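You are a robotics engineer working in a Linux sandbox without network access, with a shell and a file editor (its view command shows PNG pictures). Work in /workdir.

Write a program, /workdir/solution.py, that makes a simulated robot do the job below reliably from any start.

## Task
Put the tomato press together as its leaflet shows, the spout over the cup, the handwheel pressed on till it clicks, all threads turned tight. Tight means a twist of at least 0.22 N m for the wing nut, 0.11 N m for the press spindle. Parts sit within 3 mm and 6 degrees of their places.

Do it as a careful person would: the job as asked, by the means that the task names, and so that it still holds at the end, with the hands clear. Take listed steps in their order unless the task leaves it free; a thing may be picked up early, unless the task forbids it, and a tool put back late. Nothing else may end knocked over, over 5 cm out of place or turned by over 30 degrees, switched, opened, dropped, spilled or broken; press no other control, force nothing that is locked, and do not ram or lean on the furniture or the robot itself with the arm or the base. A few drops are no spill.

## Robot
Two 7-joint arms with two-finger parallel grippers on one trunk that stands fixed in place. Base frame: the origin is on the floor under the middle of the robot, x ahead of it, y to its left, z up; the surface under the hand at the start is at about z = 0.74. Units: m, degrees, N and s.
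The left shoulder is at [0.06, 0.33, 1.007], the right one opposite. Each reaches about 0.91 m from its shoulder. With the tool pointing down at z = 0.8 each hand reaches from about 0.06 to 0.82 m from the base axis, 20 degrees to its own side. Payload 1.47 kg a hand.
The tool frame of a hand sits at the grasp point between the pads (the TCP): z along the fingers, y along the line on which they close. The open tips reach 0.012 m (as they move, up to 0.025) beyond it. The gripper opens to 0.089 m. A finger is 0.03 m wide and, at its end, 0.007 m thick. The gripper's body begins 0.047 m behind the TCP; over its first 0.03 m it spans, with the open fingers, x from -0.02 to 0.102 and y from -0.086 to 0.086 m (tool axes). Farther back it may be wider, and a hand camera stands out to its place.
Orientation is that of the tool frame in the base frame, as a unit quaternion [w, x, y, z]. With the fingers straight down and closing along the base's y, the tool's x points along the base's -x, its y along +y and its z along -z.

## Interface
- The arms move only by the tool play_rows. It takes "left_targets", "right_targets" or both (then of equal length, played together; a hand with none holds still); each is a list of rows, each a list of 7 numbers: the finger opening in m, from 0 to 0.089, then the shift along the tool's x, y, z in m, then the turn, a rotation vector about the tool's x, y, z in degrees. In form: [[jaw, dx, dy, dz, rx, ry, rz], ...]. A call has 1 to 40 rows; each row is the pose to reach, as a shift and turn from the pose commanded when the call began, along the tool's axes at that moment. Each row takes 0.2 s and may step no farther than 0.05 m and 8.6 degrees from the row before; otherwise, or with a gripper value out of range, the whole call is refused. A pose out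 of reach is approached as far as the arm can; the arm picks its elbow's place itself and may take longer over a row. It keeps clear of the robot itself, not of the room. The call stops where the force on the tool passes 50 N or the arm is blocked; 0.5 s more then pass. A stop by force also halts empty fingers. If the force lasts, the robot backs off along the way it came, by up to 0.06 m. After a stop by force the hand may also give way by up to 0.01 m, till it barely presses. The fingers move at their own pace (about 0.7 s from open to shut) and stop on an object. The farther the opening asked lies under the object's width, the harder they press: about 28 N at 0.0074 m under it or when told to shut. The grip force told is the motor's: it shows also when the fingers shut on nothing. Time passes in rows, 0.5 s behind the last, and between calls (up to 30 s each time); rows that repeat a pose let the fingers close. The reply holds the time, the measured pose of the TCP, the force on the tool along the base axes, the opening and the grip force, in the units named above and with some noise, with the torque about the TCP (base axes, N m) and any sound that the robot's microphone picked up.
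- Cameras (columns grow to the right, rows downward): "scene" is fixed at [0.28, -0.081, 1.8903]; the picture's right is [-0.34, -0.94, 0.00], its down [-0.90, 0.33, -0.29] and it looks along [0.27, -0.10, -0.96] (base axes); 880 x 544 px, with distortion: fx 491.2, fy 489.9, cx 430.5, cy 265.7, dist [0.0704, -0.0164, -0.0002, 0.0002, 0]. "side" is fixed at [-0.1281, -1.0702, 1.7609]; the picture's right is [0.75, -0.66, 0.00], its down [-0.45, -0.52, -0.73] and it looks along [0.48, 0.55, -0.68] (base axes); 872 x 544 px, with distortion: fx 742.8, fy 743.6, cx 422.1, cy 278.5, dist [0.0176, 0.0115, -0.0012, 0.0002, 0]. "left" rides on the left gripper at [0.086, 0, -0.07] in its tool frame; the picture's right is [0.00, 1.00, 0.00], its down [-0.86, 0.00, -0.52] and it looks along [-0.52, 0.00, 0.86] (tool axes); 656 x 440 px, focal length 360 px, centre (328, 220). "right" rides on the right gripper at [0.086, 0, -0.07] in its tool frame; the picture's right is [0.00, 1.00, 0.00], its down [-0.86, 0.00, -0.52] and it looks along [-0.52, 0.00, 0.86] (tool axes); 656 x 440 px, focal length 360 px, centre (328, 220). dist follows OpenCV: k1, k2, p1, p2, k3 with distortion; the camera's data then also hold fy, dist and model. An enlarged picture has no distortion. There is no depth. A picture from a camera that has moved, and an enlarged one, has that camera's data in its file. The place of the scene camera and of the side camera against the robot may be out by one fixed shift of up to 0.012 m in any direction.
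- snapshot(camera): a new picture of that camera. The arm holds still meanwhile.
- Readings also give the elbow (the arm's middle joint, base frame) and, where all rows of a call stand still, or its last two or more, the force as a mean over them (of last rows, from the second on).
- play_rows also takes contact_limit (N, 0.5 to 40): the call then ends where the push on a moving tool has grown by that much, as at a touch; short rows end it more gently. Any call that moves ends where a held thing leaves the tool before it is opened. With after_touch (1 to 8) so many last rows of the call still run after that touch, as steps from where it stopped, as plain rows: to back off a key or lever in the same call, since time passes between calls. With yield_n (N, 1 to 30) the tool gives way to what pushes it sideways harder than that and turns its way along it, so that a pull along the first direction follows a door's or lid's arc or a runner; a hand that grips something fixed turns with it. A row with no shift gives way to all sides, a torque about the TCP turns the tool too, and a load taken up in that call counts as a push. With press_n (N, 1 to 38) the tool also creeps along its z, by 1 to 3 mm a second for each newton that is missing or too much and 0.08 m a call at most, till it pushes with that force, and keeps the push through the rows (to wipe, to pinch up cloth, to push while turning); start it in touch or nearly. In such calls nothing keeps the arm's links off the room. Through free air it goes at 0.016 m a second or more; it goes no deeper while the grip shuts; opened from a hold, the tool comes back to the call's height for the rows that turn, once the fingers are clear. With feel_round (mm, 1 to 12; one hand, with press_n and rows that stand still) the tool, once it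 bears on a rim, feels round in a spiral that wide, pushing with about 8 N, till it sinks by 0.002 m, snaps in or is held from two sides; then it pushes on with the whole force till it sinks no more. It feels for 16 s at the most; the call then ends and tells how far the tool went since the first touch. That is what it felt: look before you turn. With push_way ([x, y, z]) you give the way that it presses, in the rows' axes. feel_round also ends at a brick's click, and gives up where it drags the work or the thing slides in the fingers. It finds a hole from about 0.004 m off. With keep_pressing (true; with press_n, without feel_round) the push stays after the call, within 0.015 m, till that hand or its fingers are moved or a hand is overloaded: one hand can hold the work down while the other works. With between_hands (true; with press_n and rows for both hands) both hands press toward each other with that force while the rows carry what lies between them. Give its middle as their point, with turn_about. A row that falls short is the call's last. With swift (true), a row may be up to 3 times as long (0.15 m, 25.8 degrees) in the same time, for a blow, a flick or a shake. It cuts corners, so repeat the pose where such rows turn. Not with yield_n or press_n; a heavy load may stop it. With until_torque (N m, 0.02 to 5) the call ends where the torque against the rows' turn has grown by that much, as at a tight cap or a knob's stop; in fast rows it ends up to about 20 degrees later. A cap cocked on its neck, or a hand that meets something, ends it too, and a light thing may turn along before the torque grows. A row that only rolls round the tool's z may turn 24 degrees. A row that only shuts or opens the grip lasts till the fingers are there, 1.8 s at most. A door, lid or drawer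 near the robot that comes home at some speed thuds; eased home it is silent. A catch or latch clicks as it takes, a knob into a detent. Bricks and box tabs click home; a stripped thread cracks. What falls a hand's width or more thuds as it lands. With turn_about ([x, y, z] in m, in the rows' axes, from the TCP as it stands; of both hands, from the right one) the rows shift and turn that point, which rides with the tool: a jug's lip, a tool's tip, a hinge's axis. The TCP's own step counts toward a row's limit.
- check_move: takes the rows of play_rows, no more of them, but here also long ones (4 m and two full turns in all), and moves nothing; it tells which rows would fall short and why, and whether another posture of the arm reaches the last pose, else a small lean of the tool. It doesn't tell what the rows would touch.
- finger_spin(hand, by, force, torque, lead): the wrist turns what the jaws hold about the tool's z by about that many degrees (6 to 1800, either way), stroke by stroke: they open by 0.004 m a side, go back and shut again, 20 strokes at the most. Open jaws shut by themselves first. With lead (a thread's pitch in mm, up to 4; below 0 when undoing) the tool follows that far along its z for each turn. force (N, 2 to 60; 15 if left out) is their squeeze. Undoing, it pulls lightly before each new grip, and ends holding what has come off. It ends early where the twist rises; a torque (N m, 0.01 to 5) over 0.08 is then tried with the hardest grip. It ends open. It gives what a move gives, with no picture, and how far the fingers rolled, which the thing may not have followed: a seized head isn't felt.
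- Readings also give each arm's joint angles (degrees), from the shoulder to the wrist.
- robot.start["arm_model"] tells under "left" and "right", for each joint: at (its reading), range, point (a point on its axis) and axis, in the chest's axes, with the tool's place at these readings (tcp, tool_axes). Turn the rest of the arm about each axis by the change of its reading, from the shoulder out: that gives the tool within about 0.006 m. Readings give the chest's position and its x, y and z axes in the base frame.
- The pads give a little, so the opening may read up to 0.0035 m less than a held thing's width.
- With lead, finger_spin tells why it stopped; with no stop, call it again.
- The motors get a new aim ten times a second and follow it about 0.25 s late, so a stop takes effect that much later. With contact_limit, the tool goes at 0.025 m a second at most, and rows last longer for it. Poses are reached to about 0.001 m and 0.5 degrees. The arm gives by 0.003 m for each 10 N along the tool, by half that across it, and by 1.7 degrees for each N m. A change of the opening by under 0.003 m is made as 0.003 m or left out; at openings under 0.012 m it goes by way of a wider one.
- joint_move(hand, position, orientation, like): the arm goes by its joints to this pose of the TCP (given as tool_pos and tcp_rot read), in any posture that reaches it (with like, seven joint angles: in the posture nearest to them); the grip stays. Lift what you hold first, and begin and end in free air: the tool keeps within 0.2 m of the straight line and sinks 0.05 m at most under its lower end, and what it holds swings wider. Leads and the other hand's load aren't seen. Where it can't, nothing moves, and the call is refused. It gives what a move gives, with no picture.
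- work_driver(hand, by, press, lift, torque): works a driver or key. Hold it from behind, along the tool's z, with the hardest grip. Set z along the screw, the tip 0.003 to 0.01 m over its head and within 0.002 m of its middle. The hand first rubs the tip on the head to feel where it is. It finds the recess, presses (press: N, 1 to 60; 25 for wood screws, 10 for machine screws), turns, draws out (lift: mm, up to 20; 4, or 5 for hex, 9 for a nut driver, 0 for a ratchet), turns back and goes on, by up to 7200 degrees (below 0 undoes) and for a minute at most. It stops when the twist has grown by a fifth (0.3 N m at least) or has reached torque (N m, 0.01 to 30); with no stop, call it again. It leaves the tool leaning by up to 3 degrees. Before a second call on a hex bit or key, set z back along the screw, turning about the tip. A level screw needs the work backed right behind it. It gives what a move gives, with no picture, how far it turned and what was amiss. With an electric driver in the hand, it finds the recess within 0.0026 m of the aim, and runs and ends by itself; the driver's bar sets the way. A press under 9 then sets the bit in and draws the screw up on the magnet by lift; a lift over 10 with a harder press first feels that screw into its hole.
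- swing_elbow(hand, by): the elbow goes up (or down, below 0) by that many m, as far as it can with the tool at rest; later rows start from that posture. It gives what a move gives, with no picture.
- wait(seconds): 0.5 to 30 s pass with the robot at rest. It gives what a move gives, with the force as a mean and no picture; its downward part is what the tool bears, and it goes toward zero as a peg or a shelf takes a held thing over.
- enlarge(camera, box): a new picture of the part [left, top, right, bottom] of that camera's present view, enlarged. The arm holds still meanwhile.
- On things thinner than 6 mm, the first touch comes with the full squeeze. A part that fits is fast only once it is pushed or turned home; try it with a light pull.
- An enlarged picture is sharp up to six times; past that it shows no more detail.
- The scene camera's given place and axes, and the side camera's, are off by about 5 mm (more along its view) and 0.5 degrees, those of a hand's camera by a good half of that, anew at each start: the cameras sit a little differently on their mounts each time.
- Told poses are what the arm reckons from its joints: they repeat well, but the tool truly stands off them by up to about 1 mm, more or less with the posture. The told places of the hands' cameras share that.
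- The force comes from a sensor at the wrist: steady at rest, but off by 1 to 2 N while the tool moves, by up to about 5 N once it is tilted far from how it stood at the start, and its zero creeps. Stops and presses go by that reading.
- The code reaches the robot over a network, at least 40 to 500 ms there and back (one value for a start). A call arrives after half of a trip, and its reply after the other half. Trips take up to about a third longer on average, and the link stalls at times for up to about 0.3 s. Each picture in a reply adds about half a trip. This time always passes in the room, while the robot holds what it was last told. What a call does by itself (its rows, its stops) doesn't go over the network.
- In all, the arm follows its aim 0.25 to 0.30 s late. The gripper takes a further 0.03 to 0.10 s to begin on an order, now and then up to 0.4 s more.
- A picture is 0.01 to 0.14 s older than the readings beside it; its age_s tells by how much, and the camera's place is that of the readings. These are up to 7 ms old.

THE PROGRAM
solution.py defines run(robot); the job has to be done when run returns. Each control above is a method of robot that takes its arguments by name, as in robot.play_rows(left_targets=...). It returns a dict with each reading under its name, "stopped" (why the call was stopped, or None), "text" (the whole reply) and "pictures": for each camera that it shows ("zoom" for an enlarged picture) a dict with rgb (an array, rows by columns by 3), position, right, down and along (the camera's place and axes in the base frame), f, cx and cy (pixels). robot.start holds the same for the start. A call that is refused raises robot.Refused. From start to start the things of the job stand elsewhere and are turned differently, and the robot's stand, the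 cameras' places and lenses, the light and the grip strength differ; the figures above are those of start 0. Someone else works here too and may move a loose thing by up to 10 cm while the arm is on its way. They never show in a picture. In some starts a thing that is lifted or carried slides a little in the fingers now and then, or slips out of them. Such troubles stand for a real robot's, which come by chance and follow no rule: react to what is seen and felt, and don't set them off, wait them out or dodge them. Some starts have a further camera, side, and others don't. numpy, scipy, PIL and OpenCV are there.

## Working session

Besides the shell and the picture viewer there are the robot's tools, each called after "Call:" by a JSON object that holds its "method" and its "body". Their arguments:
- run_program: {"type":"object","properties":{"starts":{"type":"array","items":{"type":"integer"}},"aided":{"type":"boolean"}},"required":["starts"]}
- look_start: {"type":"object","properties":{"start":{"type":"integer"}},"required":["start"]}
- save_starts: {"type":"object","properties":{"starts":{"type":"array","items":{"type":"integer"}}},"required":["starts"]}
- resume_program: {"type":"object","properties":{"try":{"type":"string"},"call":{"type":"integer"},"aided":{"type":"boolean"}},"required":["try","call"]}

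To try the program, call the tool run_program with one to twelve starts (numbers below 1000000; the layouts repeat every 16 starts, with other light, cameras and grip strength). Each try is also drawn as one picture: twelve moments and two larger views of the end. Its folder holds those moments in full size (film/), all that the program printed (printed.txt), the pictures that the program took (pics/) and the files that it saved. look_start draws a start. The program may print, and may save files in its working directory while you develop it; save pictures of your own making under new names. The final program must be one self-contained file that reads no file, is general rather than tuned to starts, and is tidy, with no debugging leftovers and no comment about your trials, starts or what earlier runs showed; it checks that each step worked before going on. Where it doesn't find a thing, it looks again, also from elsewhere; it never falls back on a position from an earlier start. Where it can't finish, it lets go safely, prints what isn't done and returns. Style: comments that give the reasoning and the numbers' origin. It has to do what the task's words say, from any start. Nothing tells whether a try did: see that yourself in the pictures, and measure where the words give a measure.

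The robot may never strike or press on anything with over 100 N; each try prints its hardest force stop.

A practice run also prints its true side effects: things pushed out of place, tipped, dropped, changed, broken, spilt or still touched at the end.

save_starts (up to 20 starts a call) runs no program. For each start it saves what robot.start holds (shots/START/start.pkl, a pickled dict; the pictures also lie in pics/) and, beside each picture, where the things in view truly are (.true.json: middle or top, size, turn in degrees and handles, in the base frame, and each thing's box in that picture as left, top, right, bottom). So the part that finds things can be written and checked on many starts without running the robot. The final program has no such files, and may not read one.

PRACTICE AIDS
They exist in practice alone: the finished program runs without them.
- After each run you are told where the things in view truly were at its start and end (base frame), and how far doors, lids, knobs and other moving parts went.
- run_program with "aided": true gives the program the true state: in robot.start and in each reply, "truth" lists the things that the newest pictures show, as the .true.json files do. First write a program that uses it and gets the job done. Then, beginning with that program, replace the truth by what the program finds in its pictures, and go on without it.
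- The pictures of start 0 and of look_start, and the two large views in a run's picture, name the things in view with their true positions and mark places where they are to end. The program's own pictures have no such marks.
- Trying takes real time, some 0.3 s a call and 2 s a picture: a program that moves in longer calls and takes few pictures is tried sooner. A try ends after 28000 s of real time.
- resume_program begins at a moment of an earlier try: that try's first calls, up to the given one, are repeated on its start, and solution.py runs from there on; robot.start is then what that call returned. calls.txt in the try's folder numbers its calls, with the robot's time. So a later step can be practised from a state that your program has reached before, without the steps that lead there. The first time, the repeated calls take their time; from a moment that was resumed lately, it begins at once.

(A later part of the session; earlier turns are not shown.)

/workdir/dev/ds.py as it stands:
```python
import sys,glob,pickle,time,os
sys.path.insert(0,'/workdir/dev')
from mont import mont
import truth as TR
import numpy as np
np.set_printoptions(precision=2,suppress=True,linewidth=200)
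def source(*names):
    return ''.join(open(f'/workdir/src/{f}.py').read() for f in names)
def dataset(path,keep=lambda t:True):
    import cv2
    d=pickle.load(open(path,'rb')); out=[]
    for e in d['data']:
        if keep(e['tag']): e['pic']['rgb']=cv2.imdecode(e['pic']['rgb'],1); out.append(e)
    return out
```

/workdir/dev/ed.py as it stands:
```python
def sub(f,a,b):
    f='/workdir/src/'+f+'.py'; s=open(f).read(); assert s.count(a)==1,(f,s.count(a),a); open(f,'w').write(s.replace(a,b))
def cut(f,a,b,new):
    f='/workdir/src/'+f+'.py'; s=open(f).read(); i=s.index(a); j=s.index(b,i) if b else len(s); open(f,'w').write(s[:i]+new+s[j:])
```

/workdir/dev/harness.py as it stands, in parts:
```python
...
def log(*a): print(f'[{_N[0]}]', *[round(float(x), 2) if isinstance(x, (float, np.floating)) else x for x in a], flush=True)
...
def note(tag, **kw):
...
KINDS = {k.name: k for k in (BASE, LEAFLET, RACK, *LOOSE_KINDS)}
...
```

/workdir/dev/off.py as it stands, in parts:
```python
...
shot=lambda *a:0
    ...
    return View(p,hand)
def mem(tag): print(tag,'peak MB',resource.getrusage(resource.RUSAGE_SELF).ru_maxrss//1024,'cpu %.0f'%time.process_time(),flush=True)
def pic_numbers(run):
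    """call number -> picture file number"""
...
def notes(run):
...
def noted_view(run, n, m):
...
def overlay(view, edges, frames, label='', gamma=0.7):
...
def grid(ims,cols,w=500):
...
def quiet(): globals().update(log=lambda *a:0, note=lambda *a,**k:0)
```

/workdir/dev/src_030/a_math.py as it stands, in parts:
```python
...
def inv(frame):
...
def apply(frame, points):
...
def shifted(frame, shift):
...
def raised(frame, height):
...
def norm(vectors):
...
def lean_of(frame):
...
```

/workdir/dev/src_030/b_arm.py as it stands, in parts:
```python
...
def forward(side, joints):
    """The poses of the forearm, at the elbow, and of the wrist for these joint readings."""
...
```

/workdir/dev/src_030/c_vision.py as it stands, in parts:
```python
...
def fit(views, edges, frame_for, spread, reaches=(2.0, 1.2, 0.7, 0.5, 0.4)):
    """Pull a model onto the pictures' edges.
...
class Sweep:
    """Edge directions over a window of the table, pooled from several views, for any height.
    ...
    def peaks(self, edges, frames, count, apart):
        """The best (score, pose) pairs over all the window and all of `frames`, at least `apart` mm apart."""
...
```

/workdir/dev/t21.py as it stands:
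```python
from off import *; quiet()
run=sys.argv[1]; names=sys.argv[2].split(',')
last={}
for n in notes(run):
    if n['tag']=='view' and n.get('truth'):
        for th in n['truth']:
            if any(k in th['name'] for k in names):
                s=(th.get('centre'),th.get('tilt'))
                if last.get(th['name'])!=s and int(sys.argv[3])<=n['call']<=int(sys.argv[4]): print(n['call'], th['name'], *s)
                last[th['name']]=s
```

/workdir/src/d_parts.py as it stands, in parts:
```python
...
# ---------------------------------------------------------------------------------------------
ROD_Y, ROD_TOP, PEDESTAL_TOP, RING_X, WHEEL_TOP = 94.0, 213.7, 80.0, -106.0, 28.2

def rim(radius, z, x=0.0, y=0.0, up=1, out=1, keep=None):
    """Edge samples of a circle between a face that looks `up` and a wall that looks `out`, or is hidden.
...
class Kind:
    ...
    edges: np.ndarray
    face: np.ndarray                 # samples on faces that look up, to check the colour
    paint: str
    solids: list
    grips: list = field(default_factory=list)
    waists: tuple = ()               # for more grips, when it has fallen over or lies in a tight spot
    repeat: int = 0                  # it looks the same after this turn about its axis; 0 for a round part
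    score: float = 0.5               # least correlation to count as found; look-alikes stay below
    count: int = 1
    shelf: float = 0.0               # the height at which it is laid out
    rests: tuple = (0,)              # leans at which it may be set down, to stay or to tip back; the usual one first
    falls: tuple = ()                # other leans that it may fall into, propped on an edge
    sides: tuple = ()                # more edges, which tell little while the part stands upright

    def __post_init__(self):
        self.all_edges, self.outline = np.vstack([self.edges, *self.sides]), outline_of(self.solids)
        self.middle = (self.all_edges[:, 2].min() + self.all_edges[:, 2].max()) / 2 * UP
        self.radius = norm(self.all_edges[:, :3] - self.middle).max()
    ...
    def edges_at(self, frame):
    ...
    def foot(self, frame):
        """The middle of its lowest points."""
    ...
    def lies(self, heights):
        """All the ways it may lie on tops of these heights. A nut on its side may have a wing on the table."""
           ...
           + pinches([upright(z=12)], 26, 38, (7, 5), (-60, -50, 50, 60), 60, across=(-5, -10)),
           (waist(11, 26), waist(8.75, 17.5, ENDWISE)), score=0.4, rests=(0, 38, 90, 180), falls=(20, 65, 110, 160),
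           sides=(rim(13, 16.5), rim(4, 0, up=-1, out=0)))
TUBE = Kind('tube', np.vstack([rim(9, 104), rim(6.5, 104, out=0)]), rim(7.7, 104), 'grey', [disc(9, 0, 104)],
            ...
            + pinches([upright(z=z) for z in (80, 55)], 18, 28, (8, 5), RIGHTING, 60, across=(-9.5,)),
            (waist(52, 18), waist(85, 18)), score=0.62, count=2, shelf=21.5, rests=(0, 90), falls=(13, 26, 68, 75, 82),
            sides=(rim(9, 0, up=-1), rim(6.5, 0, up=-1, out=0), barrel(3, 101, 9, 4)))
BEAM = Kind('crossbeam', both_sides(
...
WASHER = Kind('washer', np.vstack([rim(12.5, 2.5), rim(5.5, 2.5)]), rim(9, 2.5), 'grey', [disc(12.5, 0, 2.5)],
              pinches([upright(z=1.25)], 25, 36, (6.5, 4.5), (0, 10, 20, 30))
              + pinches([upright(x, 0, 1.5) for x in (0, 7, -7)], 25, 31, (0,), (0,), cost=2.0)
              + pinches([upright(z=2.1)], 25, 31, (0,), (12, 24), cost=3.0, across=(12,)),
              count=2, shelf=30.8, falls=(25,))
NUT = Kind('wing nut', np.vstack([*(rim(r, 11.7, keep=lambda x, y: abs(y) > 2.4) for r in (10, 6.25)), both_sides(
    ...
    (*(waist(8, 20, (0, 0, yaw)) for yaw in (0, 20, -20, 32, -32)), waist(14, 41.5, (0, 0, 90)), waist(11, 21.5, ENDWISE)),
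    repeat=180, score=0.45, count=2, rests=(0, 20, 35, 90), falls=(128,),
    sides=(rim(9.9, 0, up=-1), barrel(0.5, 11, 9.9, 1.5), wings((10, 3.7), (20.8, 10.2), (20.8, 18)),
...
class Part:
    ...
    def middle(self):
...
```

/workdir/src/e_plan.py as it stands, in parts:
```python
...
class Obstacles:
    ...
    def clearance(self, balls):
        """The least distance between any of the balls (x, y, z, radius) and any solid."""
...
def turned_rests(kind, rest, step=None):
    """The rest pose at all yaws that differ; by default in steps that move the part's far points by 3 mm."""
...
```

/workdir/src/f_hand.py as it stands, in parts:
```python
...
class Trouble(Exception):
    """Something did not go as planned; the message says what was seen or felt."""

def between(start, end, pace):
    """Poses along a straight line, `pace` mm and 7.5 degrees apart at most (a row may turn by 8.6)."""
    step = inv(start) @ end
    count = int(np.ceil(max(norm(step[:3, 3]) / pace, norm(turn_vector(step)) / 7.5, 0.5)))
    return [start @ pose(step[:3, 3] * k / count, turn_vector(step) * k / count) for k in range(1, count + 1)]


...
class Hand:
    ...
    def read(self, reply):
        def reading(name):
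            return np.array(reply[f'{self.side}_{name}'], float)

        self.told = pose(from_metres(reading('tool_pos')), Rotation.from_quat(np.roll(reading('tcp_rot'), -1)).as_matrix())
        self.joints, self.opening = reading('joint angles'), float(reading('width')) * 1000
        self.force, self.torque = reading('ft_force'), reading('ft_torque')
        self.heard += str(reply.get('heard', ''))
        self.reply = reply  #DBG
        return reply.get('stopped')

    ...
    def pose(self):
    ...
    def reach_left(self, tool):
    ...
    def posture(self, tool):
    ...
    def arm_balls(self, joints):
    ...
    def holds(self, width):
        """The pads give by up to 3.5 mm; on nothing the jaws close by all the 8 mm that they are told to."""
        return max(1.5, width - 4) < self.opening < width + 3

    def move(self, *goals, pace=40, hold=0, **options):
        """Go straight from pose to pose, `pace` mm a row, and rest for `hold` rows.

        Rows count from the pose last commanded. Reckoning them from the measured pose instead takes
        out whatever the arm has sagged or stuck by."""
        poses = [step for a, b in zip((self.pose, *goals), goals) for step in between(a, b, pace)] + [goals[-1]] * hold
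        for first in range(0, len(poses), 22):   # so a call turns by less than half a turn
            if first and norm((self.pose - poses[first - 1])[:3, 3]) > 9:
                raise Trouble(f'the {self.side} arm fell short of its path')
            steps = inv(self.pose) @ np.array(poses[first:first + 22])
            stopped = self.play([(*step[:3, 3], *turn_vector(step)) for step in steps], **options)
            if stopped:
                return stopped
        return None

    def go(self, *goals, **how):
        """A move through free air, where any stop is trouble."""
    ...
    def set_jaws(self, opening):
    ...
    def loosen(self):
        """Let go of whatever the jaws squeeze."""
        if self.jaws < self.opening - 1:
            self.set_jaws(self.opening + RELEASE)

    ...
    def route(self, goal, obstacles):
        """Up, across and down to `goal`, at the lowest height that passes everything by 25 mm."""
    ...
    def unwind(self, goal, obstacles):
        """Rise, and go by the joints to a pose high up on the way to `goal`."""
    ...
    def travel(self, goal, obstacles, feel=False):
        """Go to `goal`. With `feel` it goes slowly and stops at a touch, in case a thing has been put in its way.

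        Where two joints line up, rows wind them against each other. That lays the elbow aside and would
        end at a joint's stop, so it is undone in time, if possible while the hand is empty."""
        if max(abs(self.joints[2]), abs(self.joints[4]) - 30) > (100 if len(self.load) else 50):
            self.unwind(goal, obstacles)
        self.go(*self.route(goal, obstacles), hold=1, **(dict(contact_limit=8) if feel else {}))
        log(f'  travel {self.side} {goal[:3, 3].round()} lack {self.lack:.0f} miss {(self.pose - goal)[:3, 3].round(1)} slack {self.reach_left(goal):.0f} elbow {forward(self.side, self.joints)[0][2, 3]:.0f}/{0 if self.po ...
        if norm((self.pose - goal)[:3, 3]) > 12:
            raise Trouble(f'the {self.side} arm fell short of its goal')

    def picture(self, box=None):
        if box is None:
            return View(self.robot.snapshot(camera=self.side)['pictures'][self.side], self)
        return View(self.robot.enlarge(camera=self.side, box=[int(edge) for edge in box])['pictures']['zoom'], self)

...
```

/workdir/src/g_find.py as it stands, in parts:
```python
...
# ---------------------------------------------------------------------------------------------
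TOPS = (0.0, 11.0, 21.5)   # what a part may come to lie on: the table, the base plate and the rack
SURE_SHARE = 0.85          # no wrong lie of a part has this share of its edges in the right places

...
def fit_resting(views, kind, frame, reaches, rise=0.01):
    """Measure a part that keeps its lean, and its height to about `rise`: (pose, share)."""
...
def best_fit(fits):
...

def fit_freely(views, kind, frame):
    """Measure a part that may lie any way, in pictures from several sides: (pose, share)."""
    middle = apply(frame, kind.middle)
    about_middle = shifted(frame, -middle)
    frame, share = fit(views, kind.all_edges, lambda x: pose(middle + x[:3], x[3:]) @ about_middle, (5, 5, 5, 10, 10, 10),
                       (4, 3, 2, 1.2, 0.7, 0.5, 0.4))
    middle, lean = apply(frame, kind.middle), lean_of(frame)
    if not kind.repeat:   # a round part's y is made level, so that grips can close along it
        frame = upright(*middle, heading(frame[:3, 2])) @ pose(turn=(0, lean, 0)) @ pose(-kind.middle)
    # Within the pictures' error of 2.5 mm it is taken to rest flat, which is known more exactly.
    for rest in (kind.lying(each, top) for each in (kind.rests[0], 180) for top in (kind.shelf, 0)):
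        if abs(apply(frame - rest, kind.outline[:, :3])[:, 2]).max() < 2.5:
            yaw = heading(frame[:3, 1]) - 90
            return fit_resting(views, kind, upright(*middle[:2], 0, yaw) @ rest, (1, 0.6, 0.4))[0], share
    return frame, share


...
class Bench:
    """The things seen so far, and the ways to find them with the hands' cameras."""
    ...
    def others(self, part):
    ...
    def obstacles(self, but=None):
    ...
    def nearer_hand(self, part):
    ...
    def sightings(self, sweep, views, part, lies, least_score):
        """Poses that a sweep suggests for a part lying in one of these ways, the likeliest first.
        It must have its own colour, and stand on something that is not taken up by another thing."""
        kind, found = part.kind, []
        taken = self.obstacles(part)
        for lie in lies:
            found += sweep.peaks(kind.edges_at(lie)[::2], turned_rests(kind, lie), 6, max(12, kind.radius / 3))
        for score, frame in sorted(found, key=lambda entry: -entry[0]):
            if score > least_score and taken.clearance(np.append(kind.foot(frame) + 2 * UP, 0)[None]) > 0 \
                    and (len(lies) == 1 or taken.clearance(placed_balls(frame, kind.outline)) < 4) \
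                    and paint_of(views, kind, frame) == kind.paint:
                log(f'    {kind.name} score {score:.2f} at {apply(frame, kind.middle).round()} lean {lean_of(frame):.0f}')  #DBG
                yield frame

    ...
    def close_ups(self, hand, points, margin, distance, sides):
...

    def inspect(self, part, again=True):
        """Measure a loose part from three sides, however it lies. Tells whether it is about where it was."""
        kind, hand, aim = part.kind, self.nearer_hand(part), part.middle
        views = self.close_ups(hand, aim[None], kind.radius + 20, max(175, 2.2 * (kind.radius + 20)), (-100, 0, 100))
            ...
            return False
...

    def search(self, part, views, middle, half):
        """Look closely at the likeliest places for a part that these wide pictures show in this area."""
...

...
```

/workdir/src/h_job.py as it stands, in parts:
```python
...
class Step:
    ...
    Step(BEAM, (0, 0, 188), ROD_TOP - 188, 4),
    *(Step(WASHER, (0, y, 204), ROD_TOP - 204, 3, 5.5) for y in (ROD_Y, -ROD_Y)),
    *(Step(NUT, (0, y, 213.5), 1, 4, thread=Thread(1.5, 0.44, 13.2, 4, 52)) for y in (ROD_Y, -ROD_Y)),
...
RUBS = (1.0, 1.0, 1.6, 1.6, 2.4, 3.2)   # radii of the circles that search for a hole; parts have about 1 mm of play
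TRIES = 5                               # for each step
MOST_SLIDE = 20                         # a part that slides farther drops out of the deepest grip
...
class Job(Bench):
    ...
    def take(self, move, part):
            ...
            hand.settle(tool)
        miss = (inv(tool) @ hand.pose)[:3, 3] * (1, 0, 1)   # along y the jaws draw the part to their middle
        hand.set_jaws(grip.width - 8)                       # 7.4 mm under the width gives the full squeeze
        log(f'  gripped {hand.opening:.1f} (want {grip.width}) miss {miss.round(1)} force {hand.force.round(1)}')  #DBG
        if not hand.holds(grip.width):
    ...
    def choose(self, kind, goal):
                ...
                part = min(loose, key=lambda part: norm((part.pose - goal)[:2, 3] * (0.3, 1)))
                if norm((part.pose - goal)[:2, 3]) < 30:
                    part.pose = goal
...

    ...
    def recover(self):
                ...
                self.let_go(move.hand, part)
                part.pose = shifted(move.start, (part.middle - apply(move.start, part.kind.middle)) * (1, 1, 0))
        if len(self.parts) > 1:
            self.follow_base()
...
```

```bash
cd /workdir
cd dev; cat > p.py <<'E'
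from ed import *
# gentle pinch
sub('f_hand', """        self.force, self.torque = reading('ft_force'), reading('ft_torque')
""", """        self.force, self.torque = reading('ft_force'), reading('ft_torque')
        self.squeezes = reading('gripper_force') > 1.2   # idle jaws read 0.2 N, the lightest grip 2.5
""")
sub('f_hand', """        return max(1.5, width - 4) < self.opening < width + 3""", """        return self.squeezes and max(1.5, width - 4) < self.opening < width + 3""")
sub('f_hand', """        if self.jaws < self.opening - 1:
""", """        if self.squeezes or self.jaws < self.opening - 1:
""")
sub('h_job', """        hand.set_jaws(grip.width - 8)                       # 7.4 mm under the width gives the full squeeze
        log(f'  gripped {hand.opening:.1f} (want {grip.width})""", """        # 7.4 mm under the width gives the full squeeze, which would pop a part out of the very tips.
        hand.set_jaws(grip.width - (1 if grip.skims else 8))
        log(f'  gripped {hand.opening:.1f} G {hand.reply[hand.side + "_gripper_force"]} (want {grip.width})""")
sub('h_job', "miss = (inv(tool) @ hand.pose)[:3, 3] * (1, 0, 1)   # along", "miss = (inv(tool) @ hand.pose)[:3, 3] * (1, 0, 1)   # along")
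# travel retry
sub('f_hand', '''def between(start''', '''class FellShort(Trouble):
    """An arm has not got to where it was sent."""


def between(start''')
sub('f_hand', "raise Trouble(f'the {self.side} arm fell short of its path')", "raise FellShort(f'the {self.side} arm fell short of its path')")
cut('f_hand', "        Where two joints line up, rows wind", "    def picture(", '''        Where two joints line up, rows wind them against each other. That lays the elbow aside and ends at a
        joint's stop, so it is undone in time, if possible while the hand is empty, or else once it has come to that."""
        wound = max(abs(self.joints[2]), abs(self.joints[4]) - 30) > (100 if len(self.load) else 50)
        for unwinding in (wound, True):
            if unwinding:
                self.unwind(goal, obstacles)
            with contextlib.suppress(FellShort):
                self.go(*self.route(goal, obstacles), hold=1, **(dict(contact_limit=8) if feel else {}))
                log(f'  travel {self.side} {goal[:3, 3].round()} lack {self.lack:.0f} miss {(self.pose - goal)[:3, 3].round(1)} slack {self.reach_left(goal):.0f} elbow {forward(self.side, self.joints)[0][2, 3]:.0f}/{0 if self.posture(goal) is None else forward(self.side, self.posture(goal))[0][2, 3]:.0f} armroom {obstacles.clearance(self.arm_balls(self.joints)):.0f} q {self.joints.round().astype(int)}')  #DBG
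                if norm((self.pose - goal)[:3, 3]) < 12:
                    return
            log('  SHORT', self.joints.round())  #DBG
        raise FellShort(f'the {self.side} arm fell short of its goal')

''')
# tops, thresholds, twins
sub('g_find', "TOPS = (0.0, 11.0, 21.5)   # what a part may come to lie on: the table, the base plate and the rack\nSURE_SHARE = 0.85          # no",
    "TOPS = (0.0, 11.0, 21.5, BEAM_TOP)   # what a part may come to lie on: the table, the base plate, the rack, the beam\nSURE_SHARE = 0.85                    # no")
sub('d_parts', "ROD_Y, ROD_TOP, PEDESTAL_TOP, RING_X, WHEEL_TOP = 94.0, 213.7, 80.0, -106.0, 28.2", "ROD_Y, ROD_TOP, PEDESTAL_TOP, BEAM_TOP, RING_X, WHEEL_TOP = 94.0, 213.7, 80.0, 204.0, -106.0, 28.2")
sub('h_job', "Step(WASHER, (0, y, 204), ROD_TOP - 204, 3, 5.5)", "Step(WASHER, (0, y, BEAM_TOP), ROD_TOP - BEAM_TOP, 3, 5.5)")
sub('g_find', """        for lie in lies:
            found += sweep.peaks(kind.edges_at(lie)[::2], turned_rests(kind, lie), 6, max(12, kind.radius / 3))
""", """        for lie in lies:
            # Lying on its side it looks much the same from either end, so both halves of the turn get their say.
            for rests in np.array_split(turned_rests(kind, lie), 1 + (len(lies) > 1 and 45 < lean_of(lie) < 135)):
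                found += sweep.peaks(kind.edges_at(lie)[::2], rests, 6, max(12, kind.radius / 3))
""")
cut('g_find', "    def inspect(self", "    def search(self", '''    def make_out(self, views, part):
        """The pose that fits these close pictures best, however the part lies: (pose, share)."""
        kind = part.kind
        fits = [fit_freely(views, kind, part.pose)]
        if fits[0][1] < SURE_SHARE:
            sweep = Sweep(views, part.middle, kind.radius + 25, 2.0 if kind.radius > 50 else 1.0)
            height = kind.foot(part.pose)[2]
            tops = {top for top in (*TOPS, kind.shelf, round(height)) if abs(top - height) < 60}
            starts = self.sightings(sweep, views, part, kind.lies(tops), 0.15)
            fits += [fit_freely(views, kind, start) for start in itertools.islice(starts, 10)]
        return best_fit(fits)

    def inspect(self, part, again=True):
        """Measure a loose part from three sides. Tells whether it is about where it was."""
        kind, hand, aim = part.kind, self.nearer_hand(part), part.middle
        views = self.close_ups(hand, aim[None], kind.radius + 20, max(175, 2.2 * (kind.radius + 20)), (-100, 0, 100))
        note('inspect', kind=kind.name, pose=part.pose, others=[(p.kind.name, p.pose) for p in self.others(part)])  #DBG
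        frame, share = self.make_out(views, part)
        log(f'  seen {kind.name} share {share:.2f} moved by {(apply(frame, kind.middle) - aim).round(1)} lean {lean_of(frame):.1f} foot {kind.foot(frame).round(1)}')  #DBG
        shot(views[1], kind, frame, 'look')  #DBG
        if share < kind.share:
            return False
        part.pose = frame
        # Far from where it was expected, the pictures may have cut it off.
        return self.inspect(part, False) if again and norm(part.middle - aim) > 20 else True

''')
sub('d_parts', """    count: int = 1
""", """    share: float = 0.4               # the same for a close fit; small, plain shapes reach 0.45 on other things
    count: int = 1
""")
sub('d_parts', "ENDWISE)), score=0.4, rests=(0, 38, 90, 180), falls=(20, 65, 110, 160),\n           sides=(rim(13, 16.5), rim(4, 0, up=-1, out=0)))",
  "ENDWISE)), score=0.4, share=0.5, rests=(0, 38, 90, 180),\n           falls=(20, 65, 110, 160), sides=(rim(13, 16.5), rim(4, 0, up=-1, out=0), rim(5, 1, up=-1, out=0)))")
sub('d_parts', "score=0.62, count=2, shelf=21.5, rests=(0, 90), falls=(13, 26, 68, 75, 82),\n            sides=(", "score=0.62, share=0.5, count=2, shelf=21.5, rests=(0, 90),\n            falls=(13, 26, 68, 75, 82), sides=(")
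sub('d_parts', "              count=2, shelf=30.8,", "              share=0.5, count=2, shelf=30.8,")
sub('d_parts', "repeat=180, score=0.45, count=2,", "repeat=180, score=0.45, share=0.5, count=2,")
sub('h_job', "if norm((part.pose - goal)[:2, 3]) < 30:", "if norm((part.middle - goal[:3, 3])[:2]) < 30:")
sub('h_job', """                part.pose = shifted(move.start, (part.middle - apply(move.start, part.kind.middle)) * (1, 1, 0))
""", """                on_beam = self.obstacles(part).clearance(np.array([(*part.middle[:2], BEAM_TOP, 0)])) < 3
                part.pose = shifted(move.start, (part.middle - apply(move.start, part.kind.middle)) * (1, 1, 0))
                part.pose = raised(part.pose, on_beam * (BEAM_TOP - part.kind.foot(part.pose)[2]))
""")
sub('h_job', "TRIES = 5 ", "TRIES = 6 ")
E
python3 p.py; cat > t22.py <<'E'
# replay inspect notes offline: t22.py run [calls]
from off import *; quiet()
import off
for run in sys.argv[1].split(','):
    m=pic_numbers(run); vs=[]; want=[int(a) for a in sys.argv[2:] if a.isdigit()]; kinds=[a for a in sys.argv[2:] if not a.isdigit()]
    old={}
    for l in open(f'/workdir/runs/{run}/log.txt'):
        if ' seen ' in l and 'share' in l: old[int(l[1:l.index(']')])]=l.split('share')[1].split('moved')[0]+l.split(']')[2].split('foot')[0]
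    for n in notes(run):
        if n['tag']=='view': vs.append(n)
        if n['tag']=='inspect' and (not want or n['call'] in want) and (not kinds or any(k in n['kind'] for k in kinds)):
            views=[noted_view(run,v,m) for v in vs[-3:]]
            b=Bench.__new__(Bench); part=Part(KINDS[n['kind']],n['pose']); b.parts=[Part(KINDS[k],p) for k,p in n['others']]+[part]
            t=time.process_time(); f,s=b.make_out(views,part)
            print(run,n['call'],n['kind'],'old',old.get(n['call']),'new %.2f lean %.0f'%(s,lean_of(f)),'axis',f[:3,2].round(1),part.kind.foot(f).round(1),'cpu %.0f'%(time.process_time()-t),flush=True)
E
python3 t22.py 033_start98,033_start103,033_start100,033_start97 pad
```

```text
033_start98 653 pad old  0.96  lean 0.0  new 0.96 lean 0 axis [0. 0. 1.] [-212.8 -270.9    0. ] cpu 0
033_start98 692 pad old  0.97  lean 180.0  new 0.96 lean 180 axis [ 0.  0. -1.] [ -97.8 -111.2    0. ] cpu 1
033_start98 702 pad old  0.96  lean 180.0  new 0.96 lean 180 axis [ 0.  0. -1.] [ -97.7 -111.2    0. ] cpu 0
033_start98 732 pad old  0.76  lean 92.3  new 0.85 lean 90 axis [0. 1. 0.] [-234.8    3.2    0.2] cpu 1
033_start98 811 pad old  0.79  lean 0.2  new 0.79 lean 0 axis [-0.  0.  1.] [  0.3  -0.1 166.2] cpu 0
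033_start98 888 pad old  0.83  lean 0.1  new 0.83 lean 0 axis [ 0. -0.  1.] [  0.2  -0.3 166.3] cpu 0
033_start98 939 pad old  0.79  lean 0.3  new 0.79 lean 0 axis [-0. -0.  1.] [  1.1   1.2 166.3] cpu 0
033_start103 375 pad old  0.90  lean 0.0  new 0.90 lean 0 axis [0. 0. 1.] [  56.  -468.8    0. ] cpu 0
033_start103 419 pad old  0.08  lean 0.0  new 0.08 lean 0 axis [0. 0. 1.] [  71.4 -246.7    0. ] cpu 1
033_start103 444 pad old  0.83  lean 175.3  new 0.82 lean 175 axis [ 0.1  0.1 -1. ] [ 204.7 -334.1    9.5] cpu 1
033_start103 480 pad old  0.78  lean 175.1  new 0.81 lean 173 axis [ 0.1  0.1 -1. ] [ 206.  -334.2    9.2] cpu 1
033_start103 510 pad old  0.73  lean 175.6  new 0.78 lean 174 axis [ 0.   0.1 -1. ] [ 209.5 -335.6    9.1] cpu 1
033_start100 474 pad old  0.95  lean 0.0  new 0.95 lean 0 axis [0. 0. 1.] [ -72.8 -213.     0. ] cpu 0
033_start100 514 pad old  0.22  lean 2.0  new 0.22 lean 2 axis [ 0. -0.  1.] [ -5.1 -31.9  -2.5] cpu 1
033_start100 590 pad old  0.98  lean 0.7  new 0.98 lean 1 axis [-0.  0.  1.] [-450.1   85.1   -6.3] cpu 1
033_start100 600 pad old  0.93  lean 1.3  new 0.93 lean 1 axis [-0.  0.  1.] [-449.7   84.4   -6.4] cpu 0
033_start100 626 pad old  0.96  lean 0.7  new 0.96 lean 1 axis [-0.  0.  1.] [-450.1   83.9   -6.7] cpu 0
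033_start100 652 pad old  0.96  lean 1.0  new 0.96 lean 1 axis [-0. -0.  1.] [-449.6   84.2   -7. ] cpu 0
033_start100 678 pad old  0.97  lean 1.6  new 0.97 lean 2 axis [-0.  0.  1.] [-449.4   84.    -6.2] cpu 0
033_start97 412 pad old  0.90  lean 0.0  new 0.90 lean 0 axis [0. 0. 1.] [  43.7 -437.9    0. ] cpu 0
033_start97 457 pad old  0.84  lean 0.0  new 0.84 lean 0 axis [0. 0. 1.] [  37.7 -467.7   -0. ] cpu 1
033_start97 469 pad old  0.88  lean 0.0  new 0.88 lean 0 axis [0. 0. 1.] [  37.4 -468.1    0. ] cpu 0
```

```bash
cd /workdir/dev; cat > t23.py <<'E'
from off import *; quiet()
ims=[]
for a in sys.argv[1:]:
    run,call=a.split(':'); m=pic_numbers(run); vs=[]
    for n in notes(run):
        if n['tag']=='view': vs.append(n)
        if n['tag']=='inspect' and n['call']==int(call):
            views=[noted_view(run,v,m) for v in vs[-3:]]
            b=Bench.__new__(Bench); part=Part(KINDS[n['kind']],n['pose']); b.parts=[Part(KINDS[k],p) for k,p in n['others']]+[part]
            f,s=b.make_out(views,part)
            ims+=[overlay(v,part.kind.edges_at(f),[f],f'{a} {s:.2f}') for v in views]
grid(ims,3,420)
E
grep -H 'seen tray share 0.[345]' ../runs/03[0-3]_*/log.txt | cut -c1-140; python3 t23.py 033_start98:732
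```

```text
../runs/030_start88/log.txt:[250]   seen tray share 0.53 moved by [-59.6  17.3  -0. ] lean 0.0 foot [-185.4  481.4    0. ]
../runs/030_start91/log.txt:[227]   seen tray share 0.42 moved by [1.6 1.  1.3] lean 3.2 foot [-245.4  408.    -1.6]
../runs/033_start101/log.txt:[340]   seen tray share 0.54 moved by [-0.8  0.7  1.7] lean 2.0 foot [ -0.8 506.6  -0.2]
../runs/033_start97/log.txt:[254]   seen tray share 0.33 moved by [-83.5  -6.3   4.6] lean 6.9 foot [  2.9 493.4  -1.9]
```

View /workdir/pics/m.png

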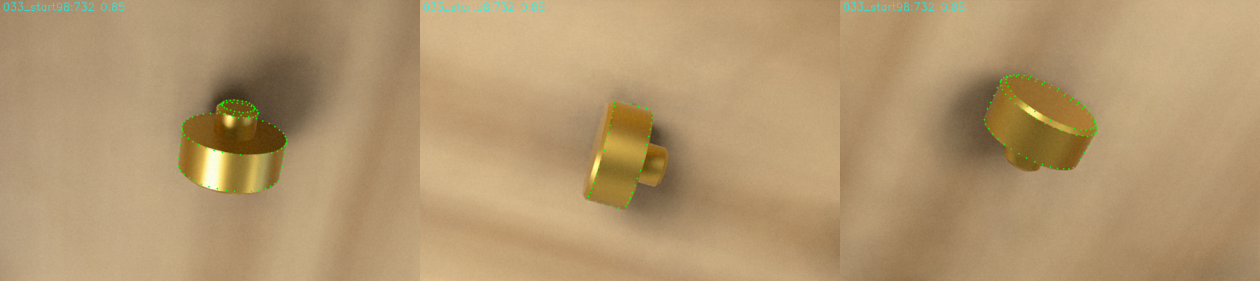

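```bash
cd /workdir/dev; python3 t23.py 030_start91:227 033_start101:340; grep -A8 'seen tray share 0.42' ../runs/030_start91/log.txt | cut -c1-130;  grep -A8 'seen tray share 0.54' ../runs/033_start101/log.txt | cut -c1-130
```

```text
[227]   seen tray share 0.42 moved by [1.6 1.  1.3] lean 3.2 foot [-245.4  408.    -1.6]
[227]  plan tray left cost 1.7 tilt 3/0 at [ 0. 54. 31.] goal [ 0.  0. 84.] lean 0
[229]   travel left [-210.  448.   66.] lack 0 miss [ 0.5 -0.1 -0.6] slack 328 elbow 556/556 armroom 184 q [-32   4  20 144   0  2
[231]   low look share 0.43 shift [ 0.3 -0.5  0. ]
[239]   gripped 5.3 (want 4.6) miss [ 0.2 -0.  -0.3] force [-0.2  0.   0.3]
[242]      start 0 share 0.66 slide 0.3 x [-0.  -0.   0.   0.3  0.1 -3.3]
[242]      start 4 share 0.48 slide 2.4 x [ 0.   0.1 -0.1 -1.6  0.8 -0.8]
[242]      start 8 share 0.25 slide 6.2 x [ 0.1  0.1 -0.1 -1.8  0.   2. ]
[242]      start 12 share 0.09 slide 12.0 x [ 0.   0.  -0.  -0.  -0.1  1.5]
[340]   seen tray share 0.54 moved by [-0.8  0.7  1.7] lean 2.0 foot [ -0.8 506.6  -0.2]
[340]  plan tray left cost 1.2 tilt 2/0 at [ 0. 54. 31.] goal [ 0.  0. 84.] lean 0
[342]   travel left [-61. 529.  67.] lack 0 miss [ 0.  -0.1 -0.3] slack 120 elbow 472/475 armroom 149 q [ -7  37 -17  94  13  53 -
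[344]   low look share 0.52 shift [-0.8 -0.1  0. ]
[352]   gripped 5.2 (want 4.6) miss [-0.1  0.   0.1] force [-0.3  0.8  0.1]
[355]      start 0 share 0.55 slide 0.0 x [-0.1 -0.   0.   0.  -0.3  2.3]
[355]      start 4 share 0.43 slide 3.2 x [-0.   0.  -0.  -0.8 -1.   0.9]
[355]      start 8 share 0.13 slide 7.8 x [ 0.   0.  -0.  -0.2 -0.6 -0.1]
[355]      start 12 share 0.18 slide 13.1 x [ 0.  -0.1  0.   1.1  0.6 -0.5]
```

View /workdir/pics/m.png

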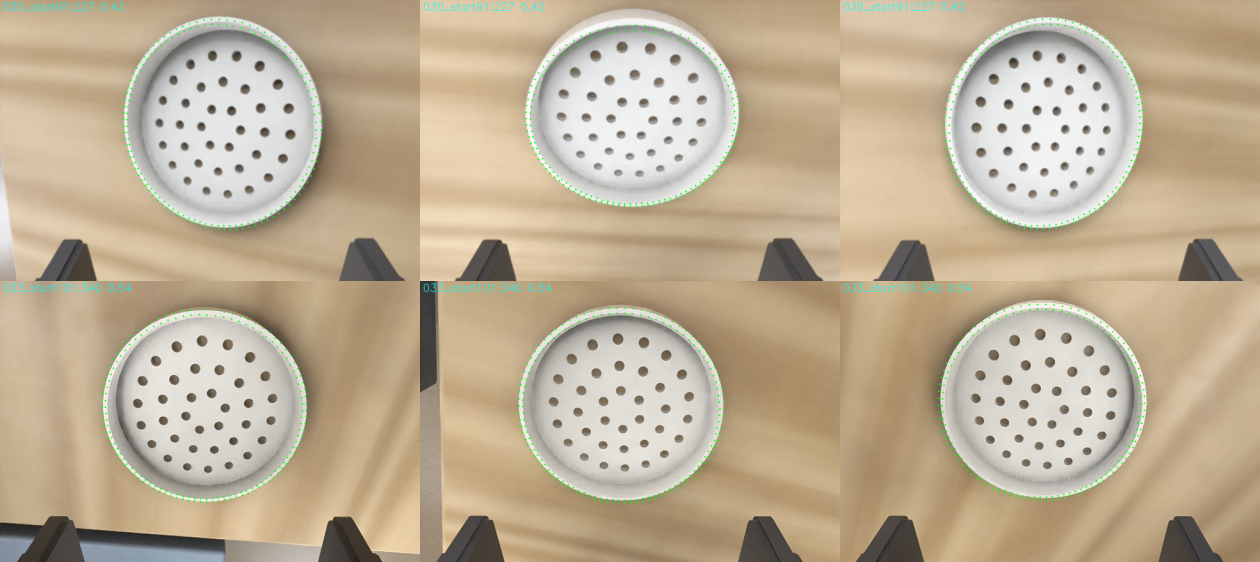

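```bash
cd /workdir/dev; cat > p.py <<'E'
from ed import *
cut('g_find', "def fit_freely(", "    middle, lean = apply(frame, kind.middle)", '''def fit_freely(views, kind, frame):
    """Measure a part that may lie any way, in pictures from several sides: (pose, share).

    Left free from afar, a thin wall's two rims may be mixed up; so it is also tried with the lean kept at first."""
    def freely(start, reaches):
        middle = apply(start, kind.middle)
        about_middle = shifted(start, -middle)
        return fit(views, kind.all_edges, lambda x: pose(middle + x[:3], x[3:]) @ about_middle, (5, 5, 5, 10, 10, 10), reaches)

    frame, share = best_fit([freely(frame, (4, 3, 2, 1.2, 0.7, 0.5, 0.4)),
                             freely(fit_resting(views, kind, frame, (3, 2, 1.2, 0.7))[0], (0.7, 0.5, 0.4))])
''')
E
python3 p.py; R=$(cd ../runs; ls -d 030_* 033_* | tr '\n' ',' | sed 's/,$//'); python3 t22.py $R tray pan cup sieve basket plate beam wheel tube > /tmp/t22.txt; python3 - <<'E'
import re
n=0
for l in open('/tmp/t22.txt'):
    m=re.search(r'old +([\d.]+) +lean ([\d.]+) +new ([\d.]+) lean (\d+)',l); n+=1
    if not m: print(l[:150]); continue
    a,la,b,lb=map(float,m.groups())
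    if abs(a-b)>0.03 or abs(la-lb)>1 or b<0.56: print(l.strip()[:130])
print(n)
E
```

```text
030_start81 387 tube old  0.74  lean 0.0  new 0.77 lean 0 axis [0. 0. 1.] [  -6.2 -310.1   21.5] cpu 2
030_start81 469 crossbeam old  0.72  lean 2.0  new 0.73 lean 0 axis [0. 0. 1.] [88.7 -9.7  0. ] cpu 1
030_start81 495 crossbeam old  0.75  lean 1.7  new 0.75 lean 0 axis [0. 0. 1.] [88.6 -9.7  0. ] cpu 1
030_start82 186 pan old  0.55  lean 0.0  new 0.55 lean 0 axis [0. 0. 1.] [ -2.6 274.9  -0. ] cpu 2
030_start82 425 tube old  0.82  lean 0.0  new 0.85 lean 0 axis [0. 0. 1.] [ -13.5 -323.1   21.5] cpu 0
030_start83 221 pan old  0.51  lean 0.0  new 0.52 lean 0 axis [0. 0. 1.] [ 51.8 262.   -0. ] cpu 2
030_start87 467 crossbeam old  0.84  lean 2.9  new 0.84 lean 0 axis [0. 0. 1.] [138.5   5.   -0. ] cpu 1
030_start87 491 crossbeam old  0.85  lean 1.6  new 0.88 lean 0 axis [0. 0. 1.] [ 32.5 201.2  -0. ] cpu 2
030_start88 250 tray old  0.53  lean 0.0  new 0.53 lean 0 axis [0. 0. 1.] [-185.4  481.4   -0. ] cpu 1
030_start88 418 tube old  0.83  lean 0.0  new 0.86 lean 0 axis [0. 0. 1.] [ -12.2 -338.2   21.5] cpu 0
030_start88 493 crossbeam old  0.88  lean 1.2  new 0.88 lean 0 axis [0. 0. 1.] [119.3  24.2  -0. ] cpu 0
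030_start88 520 crossbeam old  0.87  lean 1.1  new 0.87 lean 0 axis [0. 0. 1.] [133.7 -94.1  -0. ] cpu 0
030_start90 458 crossbeam old  0.82  lean 1.2  new 0.82 lean 0 axis [0. 0. 1.] [109.   -8.8  -0. ] cpu 1
030_start91 185 pan old  0.53  lean 0.0  new 0.53 lean 0 axis [0. 0. 1.] [ 41.4 261.2   0. ] cpu 2
030_start91 227 tray old  0.42  lean 3.2  new 0.42 lean 3 axis [-0.1  0.   1. ] [-245.4  408.    -1.6] cpu 2
030_start91 410 tube old  0.75  lean 0.0  new 0.78 lean 0 axis [0. 0. 1.] [ -47.6 -320.8   21.5] cpu 2
030_start91 489 crossbeam old  0.86  lean 1.6  new 0.86 lean 0 axis [0. 0. 1.] [131.7  22.5  -0. ] cpu 0
030_start92 503 crossbeam old  0.83  lean 1.1  new 0.83 lean 0 axis [0. 0. 1.] [ 84.7 172.7  -0. ] cpu 1
030_start94 505 crossbeam old  0.81  lean 1.7  new 0.83 lean 0 axis [0. 0. 1.] [ 59.1 203.3  -0. ] cpu 1
030_start95 110 cup old  0.73  lean 0.0  new 0.76 lean 0 axis [0. 0. 1.] [-220.4  186.2    0. ] cpu 3
030_start95 473 crossbeam old  0.79  lean 1.5  new 0.81 lean 0 axis [0. 0. 1.] [117.2 -31.9  -0. ] cpu 1
030_start95 499 crossbeam old  0.83  lean 1.1  new 0.84 lean 0 axis [0. 0. 1.] [ 105.7 -149.3    0. ] cpu 1
033_start100 432 plate old  0.85  lean 0.0  new 0.88 lean 0 axis [0. 0. 1.] [  49.  -184.7   -0. ] cpu 0
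033_start101 110 cup old  0.55  lean 5.5  new 0.55 lean 0 axis [0. 0. 1.] [-234.8  210.1    0. ] cpu 3
033_start101 151 cup old  0.29  lean 4.9  new 0.29 lean 5 axis [-0.   0.1  1. ] [-226.4  216.     2.5] cpu 3
033_start101 177 cup old  0.52  lean 0.0  new 0.52 lean 0 axis [0. 0. 1.] [-225.4  199.3    0. ] cpu 3
033_start101 256 sieve old  0.51  lean 0.0  new 0.51 lean 0 axis [0. 0. 1.] [-217.    68.2    0. ] cpu 1
033_start101 297 pan old  0.53  lean 0.0  new 0.55 lean 0 axis [0. 0. 1.] [ 22.  263.7   0. ] cpu 2
033_start101 340 tray old  0.54  lean 2.0  new 0.54 lean 2 axis [0. 0. 1.] [ -0.8 506.6  -0.2] cpu 1
033_start102 518 tube old  0.85  lean 0.0  new 0.90 lean 0 axis [0. 0. 1.] [ -31.7 -320.6   21.5] cpu 0
033_start109 530 tube old  0.73  lean 0.0  new 0.76 lean 0 axis [0. 0. 1.] [ -31.6 -317.7   21.5] cpu 2
033_start96 111 cup old  0.66  lean 0.0  new 0.75 lean 0 axis [0. 0. 1.] [-242.5   64.1    0. ] cpu 3
033_start97 254 tray old  0.33  lean 6.9  new 0.33 lean 7 axis [0.1 0.1 1. ] [  2.9 493.4  -1.9] cpu 1
033_start97 605 tube old  0.67  lean 0.0  new 0.71 lean 0 axis [0. 0. 1.] [  39.8 -226.1   -0. ] cpu 2
033_start97 652 crossbeam old  0.54  lean 0.0  new 0.54 lean 0 axis [0. 0. 1.] [88.5 -9.9 -0. ] cpu 1
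033_start98 151 cup old  0.17  lean 0.0  new 0.18 lean 0 axis [0. 0. 1.] [-158.3    3.4    0. ] cpu 2
033_start99 199 pan old  0.55  lean 0.0  new 0.55 lean 0 axis [0. 0. 1.] [ 50.6 262.3   0. ] cpu 2
033_start99 502 crossbeam old  0.87  lean 0.0  new 0.90 lean 0 axis [0. 0. 1.] [121.3  17.7  -0. ] cpu 0
221
```

```bash
cd /workdir/dev; python3 t23.py 033_start101:110 033_start101:151 033_start101:256; sed -n '/^\[127\]/,/^\[180\]/p' ../runs/033_start101/log.txt | grep -v travel | cut -c1-120 | head -30; python3 t21.py 033_start101 cup 0 200
```

```text
7 juice cup [0.436, 0.227, 0.77] 0
125 juice cup [0.435, 0.226, 0.803] 0
135 juice cup [0.446, 0.218, 0.77] 0
199 juice cup [0.446, 0.217, 0.77] 0
```

View /workdir/pics/m.png

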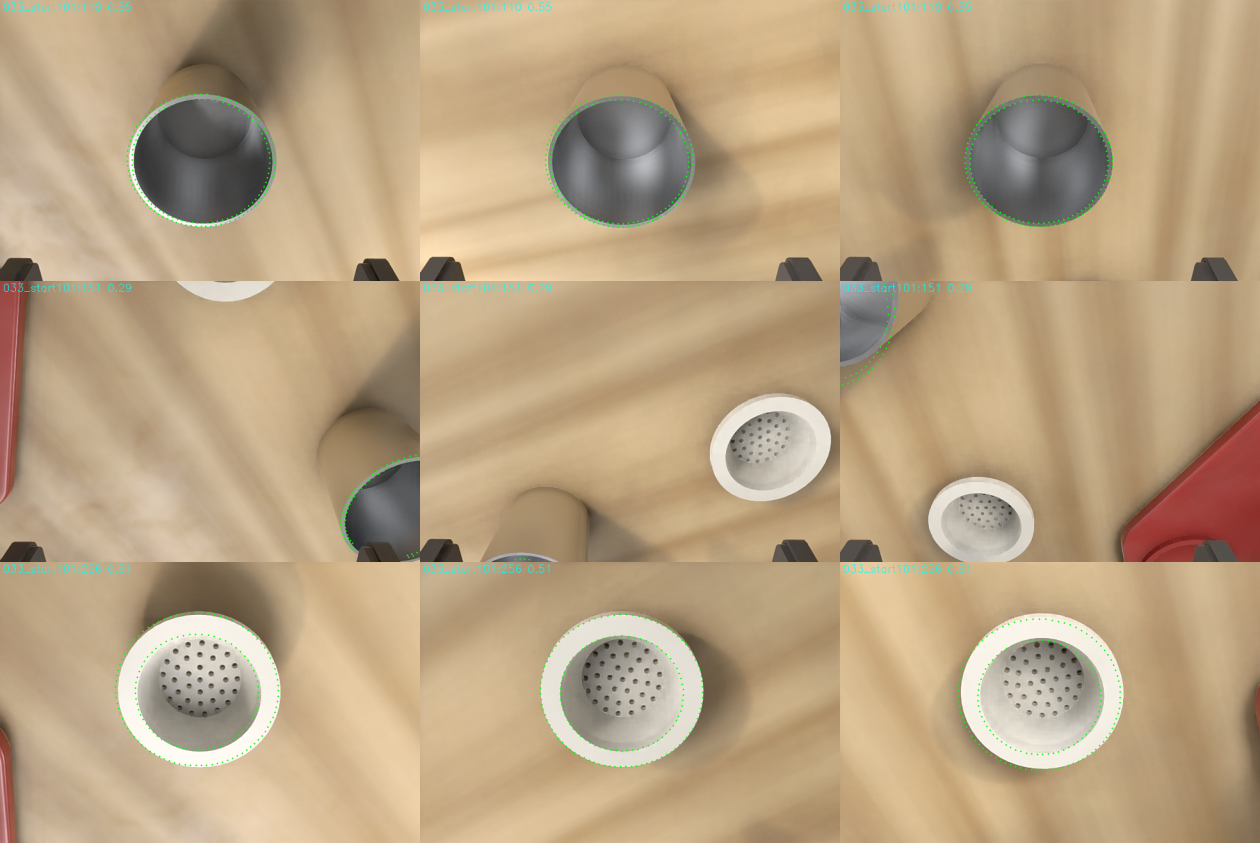

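```bash
cd /workdir; for r in runs/030_* runs/033_*; do echo "$(basename $r) $(grep -E 'calibrated|with pads' $r/log.txt | sed 's/^\[[0-9]*\] *//' | awk '/calibrated/{printf "| %s %s ", $2, $3} /with pads/{printf "pad %s %s ", $3,$4; s=$0; sub(/^[^]]*\] [^ ]* /,"",s); gsub(/  */," ",s); printf "%s", s}') $(grep -E 'seen (sieve|basket)' $r/log.txt | head -2 | awk '{printf "%s ", $5}')"; done
```

```text
030_start81 | left 0.62 pad 0.99 0.62 [-0.06 0.09 -3.42] [ 0.09 -0.12 0.22]| right 0.54 pad 0.87 0.52 [-0.04 -1.6 2.55] [ 0.06 -0.12 -0.2 ] 0.93 0.91 
030_start82 | left 0.55 pad 0.98 0.54 [ 0.78 -0.89 1.55] [ 0.01 -0.01 0.26]| right 0.59 pad 0.98 0.59 [ 0.89 -0.05 1.35] [ 0.06 -0.12 -0.01] 0.85 0.99 
030_start83 | left 0.52 pad 0.99 0.52 [-1.19 -0.54 -2.84] [ 0.09 -0.1 -0.03]| right 0.6 pad 0.99 0.58 [ 1.84 2.06 -0.79] [ 0.14 -0.02 0.06] 0.89 0.84 
030_start87 | left 0.56 pad 0.99 0.56 [-1.75 2.9 2.15] [ 0.05 0.32 -0.02]| right 0.53 pad 0.97 0.53 [ 2.45 3.46 -3.06] [ 0. 0.09 -0.06] 0.90 0.96 
030_start88 | left 0.63 pad 0.98 0.62 [ 2.09 -0.54 2.27] [0.01 0.08 0.07]| right 0.62 pad 0.99 0.62 [0.21 0.22 2.42] [-0.01 -0. 0.15] 0.93 0.99 
030_start90 | left 0.63 pad 0.99 0.63 [1.67 1.31 3.15] [ 0.05 -0.22 0.04]| right 0.61 pad 0.98 0.6 [-2.09 0.09 -3.59] [ 0.34 0.01 -0.51] 0.86 0.93 
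030_start91 | left 0.45 pad 0.99 0.41 [-2.37 2.22 -1.66] [0.13 0.11 0.22]| right 0.53 pad 0.77 0.52 [-2.16 0.55 9.57] [ 0.18 -0.08 -0.14] 0.87 0.94 
030_start92 | left 0.55 pad 0.99 0.55 [ 2.08 -1.12 2.18] [0.13 0.23 0.02]| right 0.53 pad 0.97 0.51 [-1.31 -0.29 2.33] [-0.27 -0.19 -0.32] 0.92 0.76 
030_start94 | left 0.54 pad 0.99 0.52 [-1.34 1.19 2.89] [0.13 0.21 0.34]| right 0.51 pad 0.98 0.51 [ 0.04 -1.03 3.43] [-0.18 -0.21 0.22] 0.87 0.81 
030_start95 | left 0.62 pad 0.98 0.62 [-2.21 1.83 -2.75] [-0.04 -0.07 0.11]| right 0.56 pad 0.99 0.56 [0.94 0.75 3.29] [-0.04 0.22 0.13] 0.95 0.93 
033_start100 | left 0.61 pad 0.96 0.6 [ 1.17 2.62 -5.16] [-0.19 0.08 0.01]| right 0.57 pad 0.99 0.56 [2.93 0.38 2.41] [-0.04 0.09 0.06] 0.92 0.89 
033_start101 | left 0.57 pad 0.76 0.56 [ 3.78 3. -5. ] [0.15 0.1 0.3 ]| right 0.55 pad 0.99 0.54 [-1.32 2.36 -0.46] [ 0.11 -0.01 0.1 ] 0.51 0.91 
033_start102 | left 0.6 pad 0.99 0.6 [ 2.18 -0.17 -1.43] [ 0.17 -0.13 0.1 ]| right 0.6 pad 0.99 0.57 [0.49 2.38 4.45] [-0.21 -0.09 -0.35] 0.91 0.89 
033_start103 | left 0.52 pad 0.99 0.52 [-0.77 -0.73 -2.72] [0.06 0.14 0.17]| right 0.53 pad 0.96 0.52 [-4.41 -0.15 -3.38] [-0.18 -0.06 -0.03] 0.91 0.81 
033_start105 | left 0.53 pad 0.99 0.53 [ 1.87 -0.03 0.03] [-0.28 -0.02 -0.03]| right 0.58 pad 0.98 0.58 [ 0.33 -0.24 0.62] [-0.08 0.03 -0.21] 0.95 0.82 
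033_start109 | left 0.62 pad 0.99 0.62 [1.57 1.01 4.93] [-0.08 0.32 0.03]| right 0.49 pad 0.95 0.5 [ 1.78 3.12 -3.22] [ 0.3 -0.07 -0.22] 0.93 0.97 
033_start96 | left 0.63 pad 0.99 0.64 [-0.41 3.39 -2.05] [-0.18 -0.03 0.01]| right 0.6 pad 0.99 0.6 [-0.88 0.24 6.06] [ 0.53 0.06 -0.16] 0.88 0.98 
033_start97 | left 0.52 pad 0.98 0.51 [-1.13 0.06 2.6 ] [0.16 0.25 0.14]| right 0.56 pad 0.99 0.55 [ 0.57 -3.26 -0.07] [0.26 0.08 0.07] 0.85 0.80 
033_start98 | left 0.57 pad 0.97 0.58 [2.37 0.52 1.79] [-0.07 -0.06 0.16]| right 0.51 pad 0.97 0.51 [-0.79 1.16 1. ] [ 0.24 0.13 -0.29] 0.94 0.94 
033_start99 | left 0.51 pad 0.99 0.51 [-0.43 0.93 3.4 ] [ 0.14 -0.1 0.09]| right 0.57 pad 0.99 0.57 [-0.28 -1.64 -1.48] [ 0.02 0.14 -0.25] 0.86 0.97 
```

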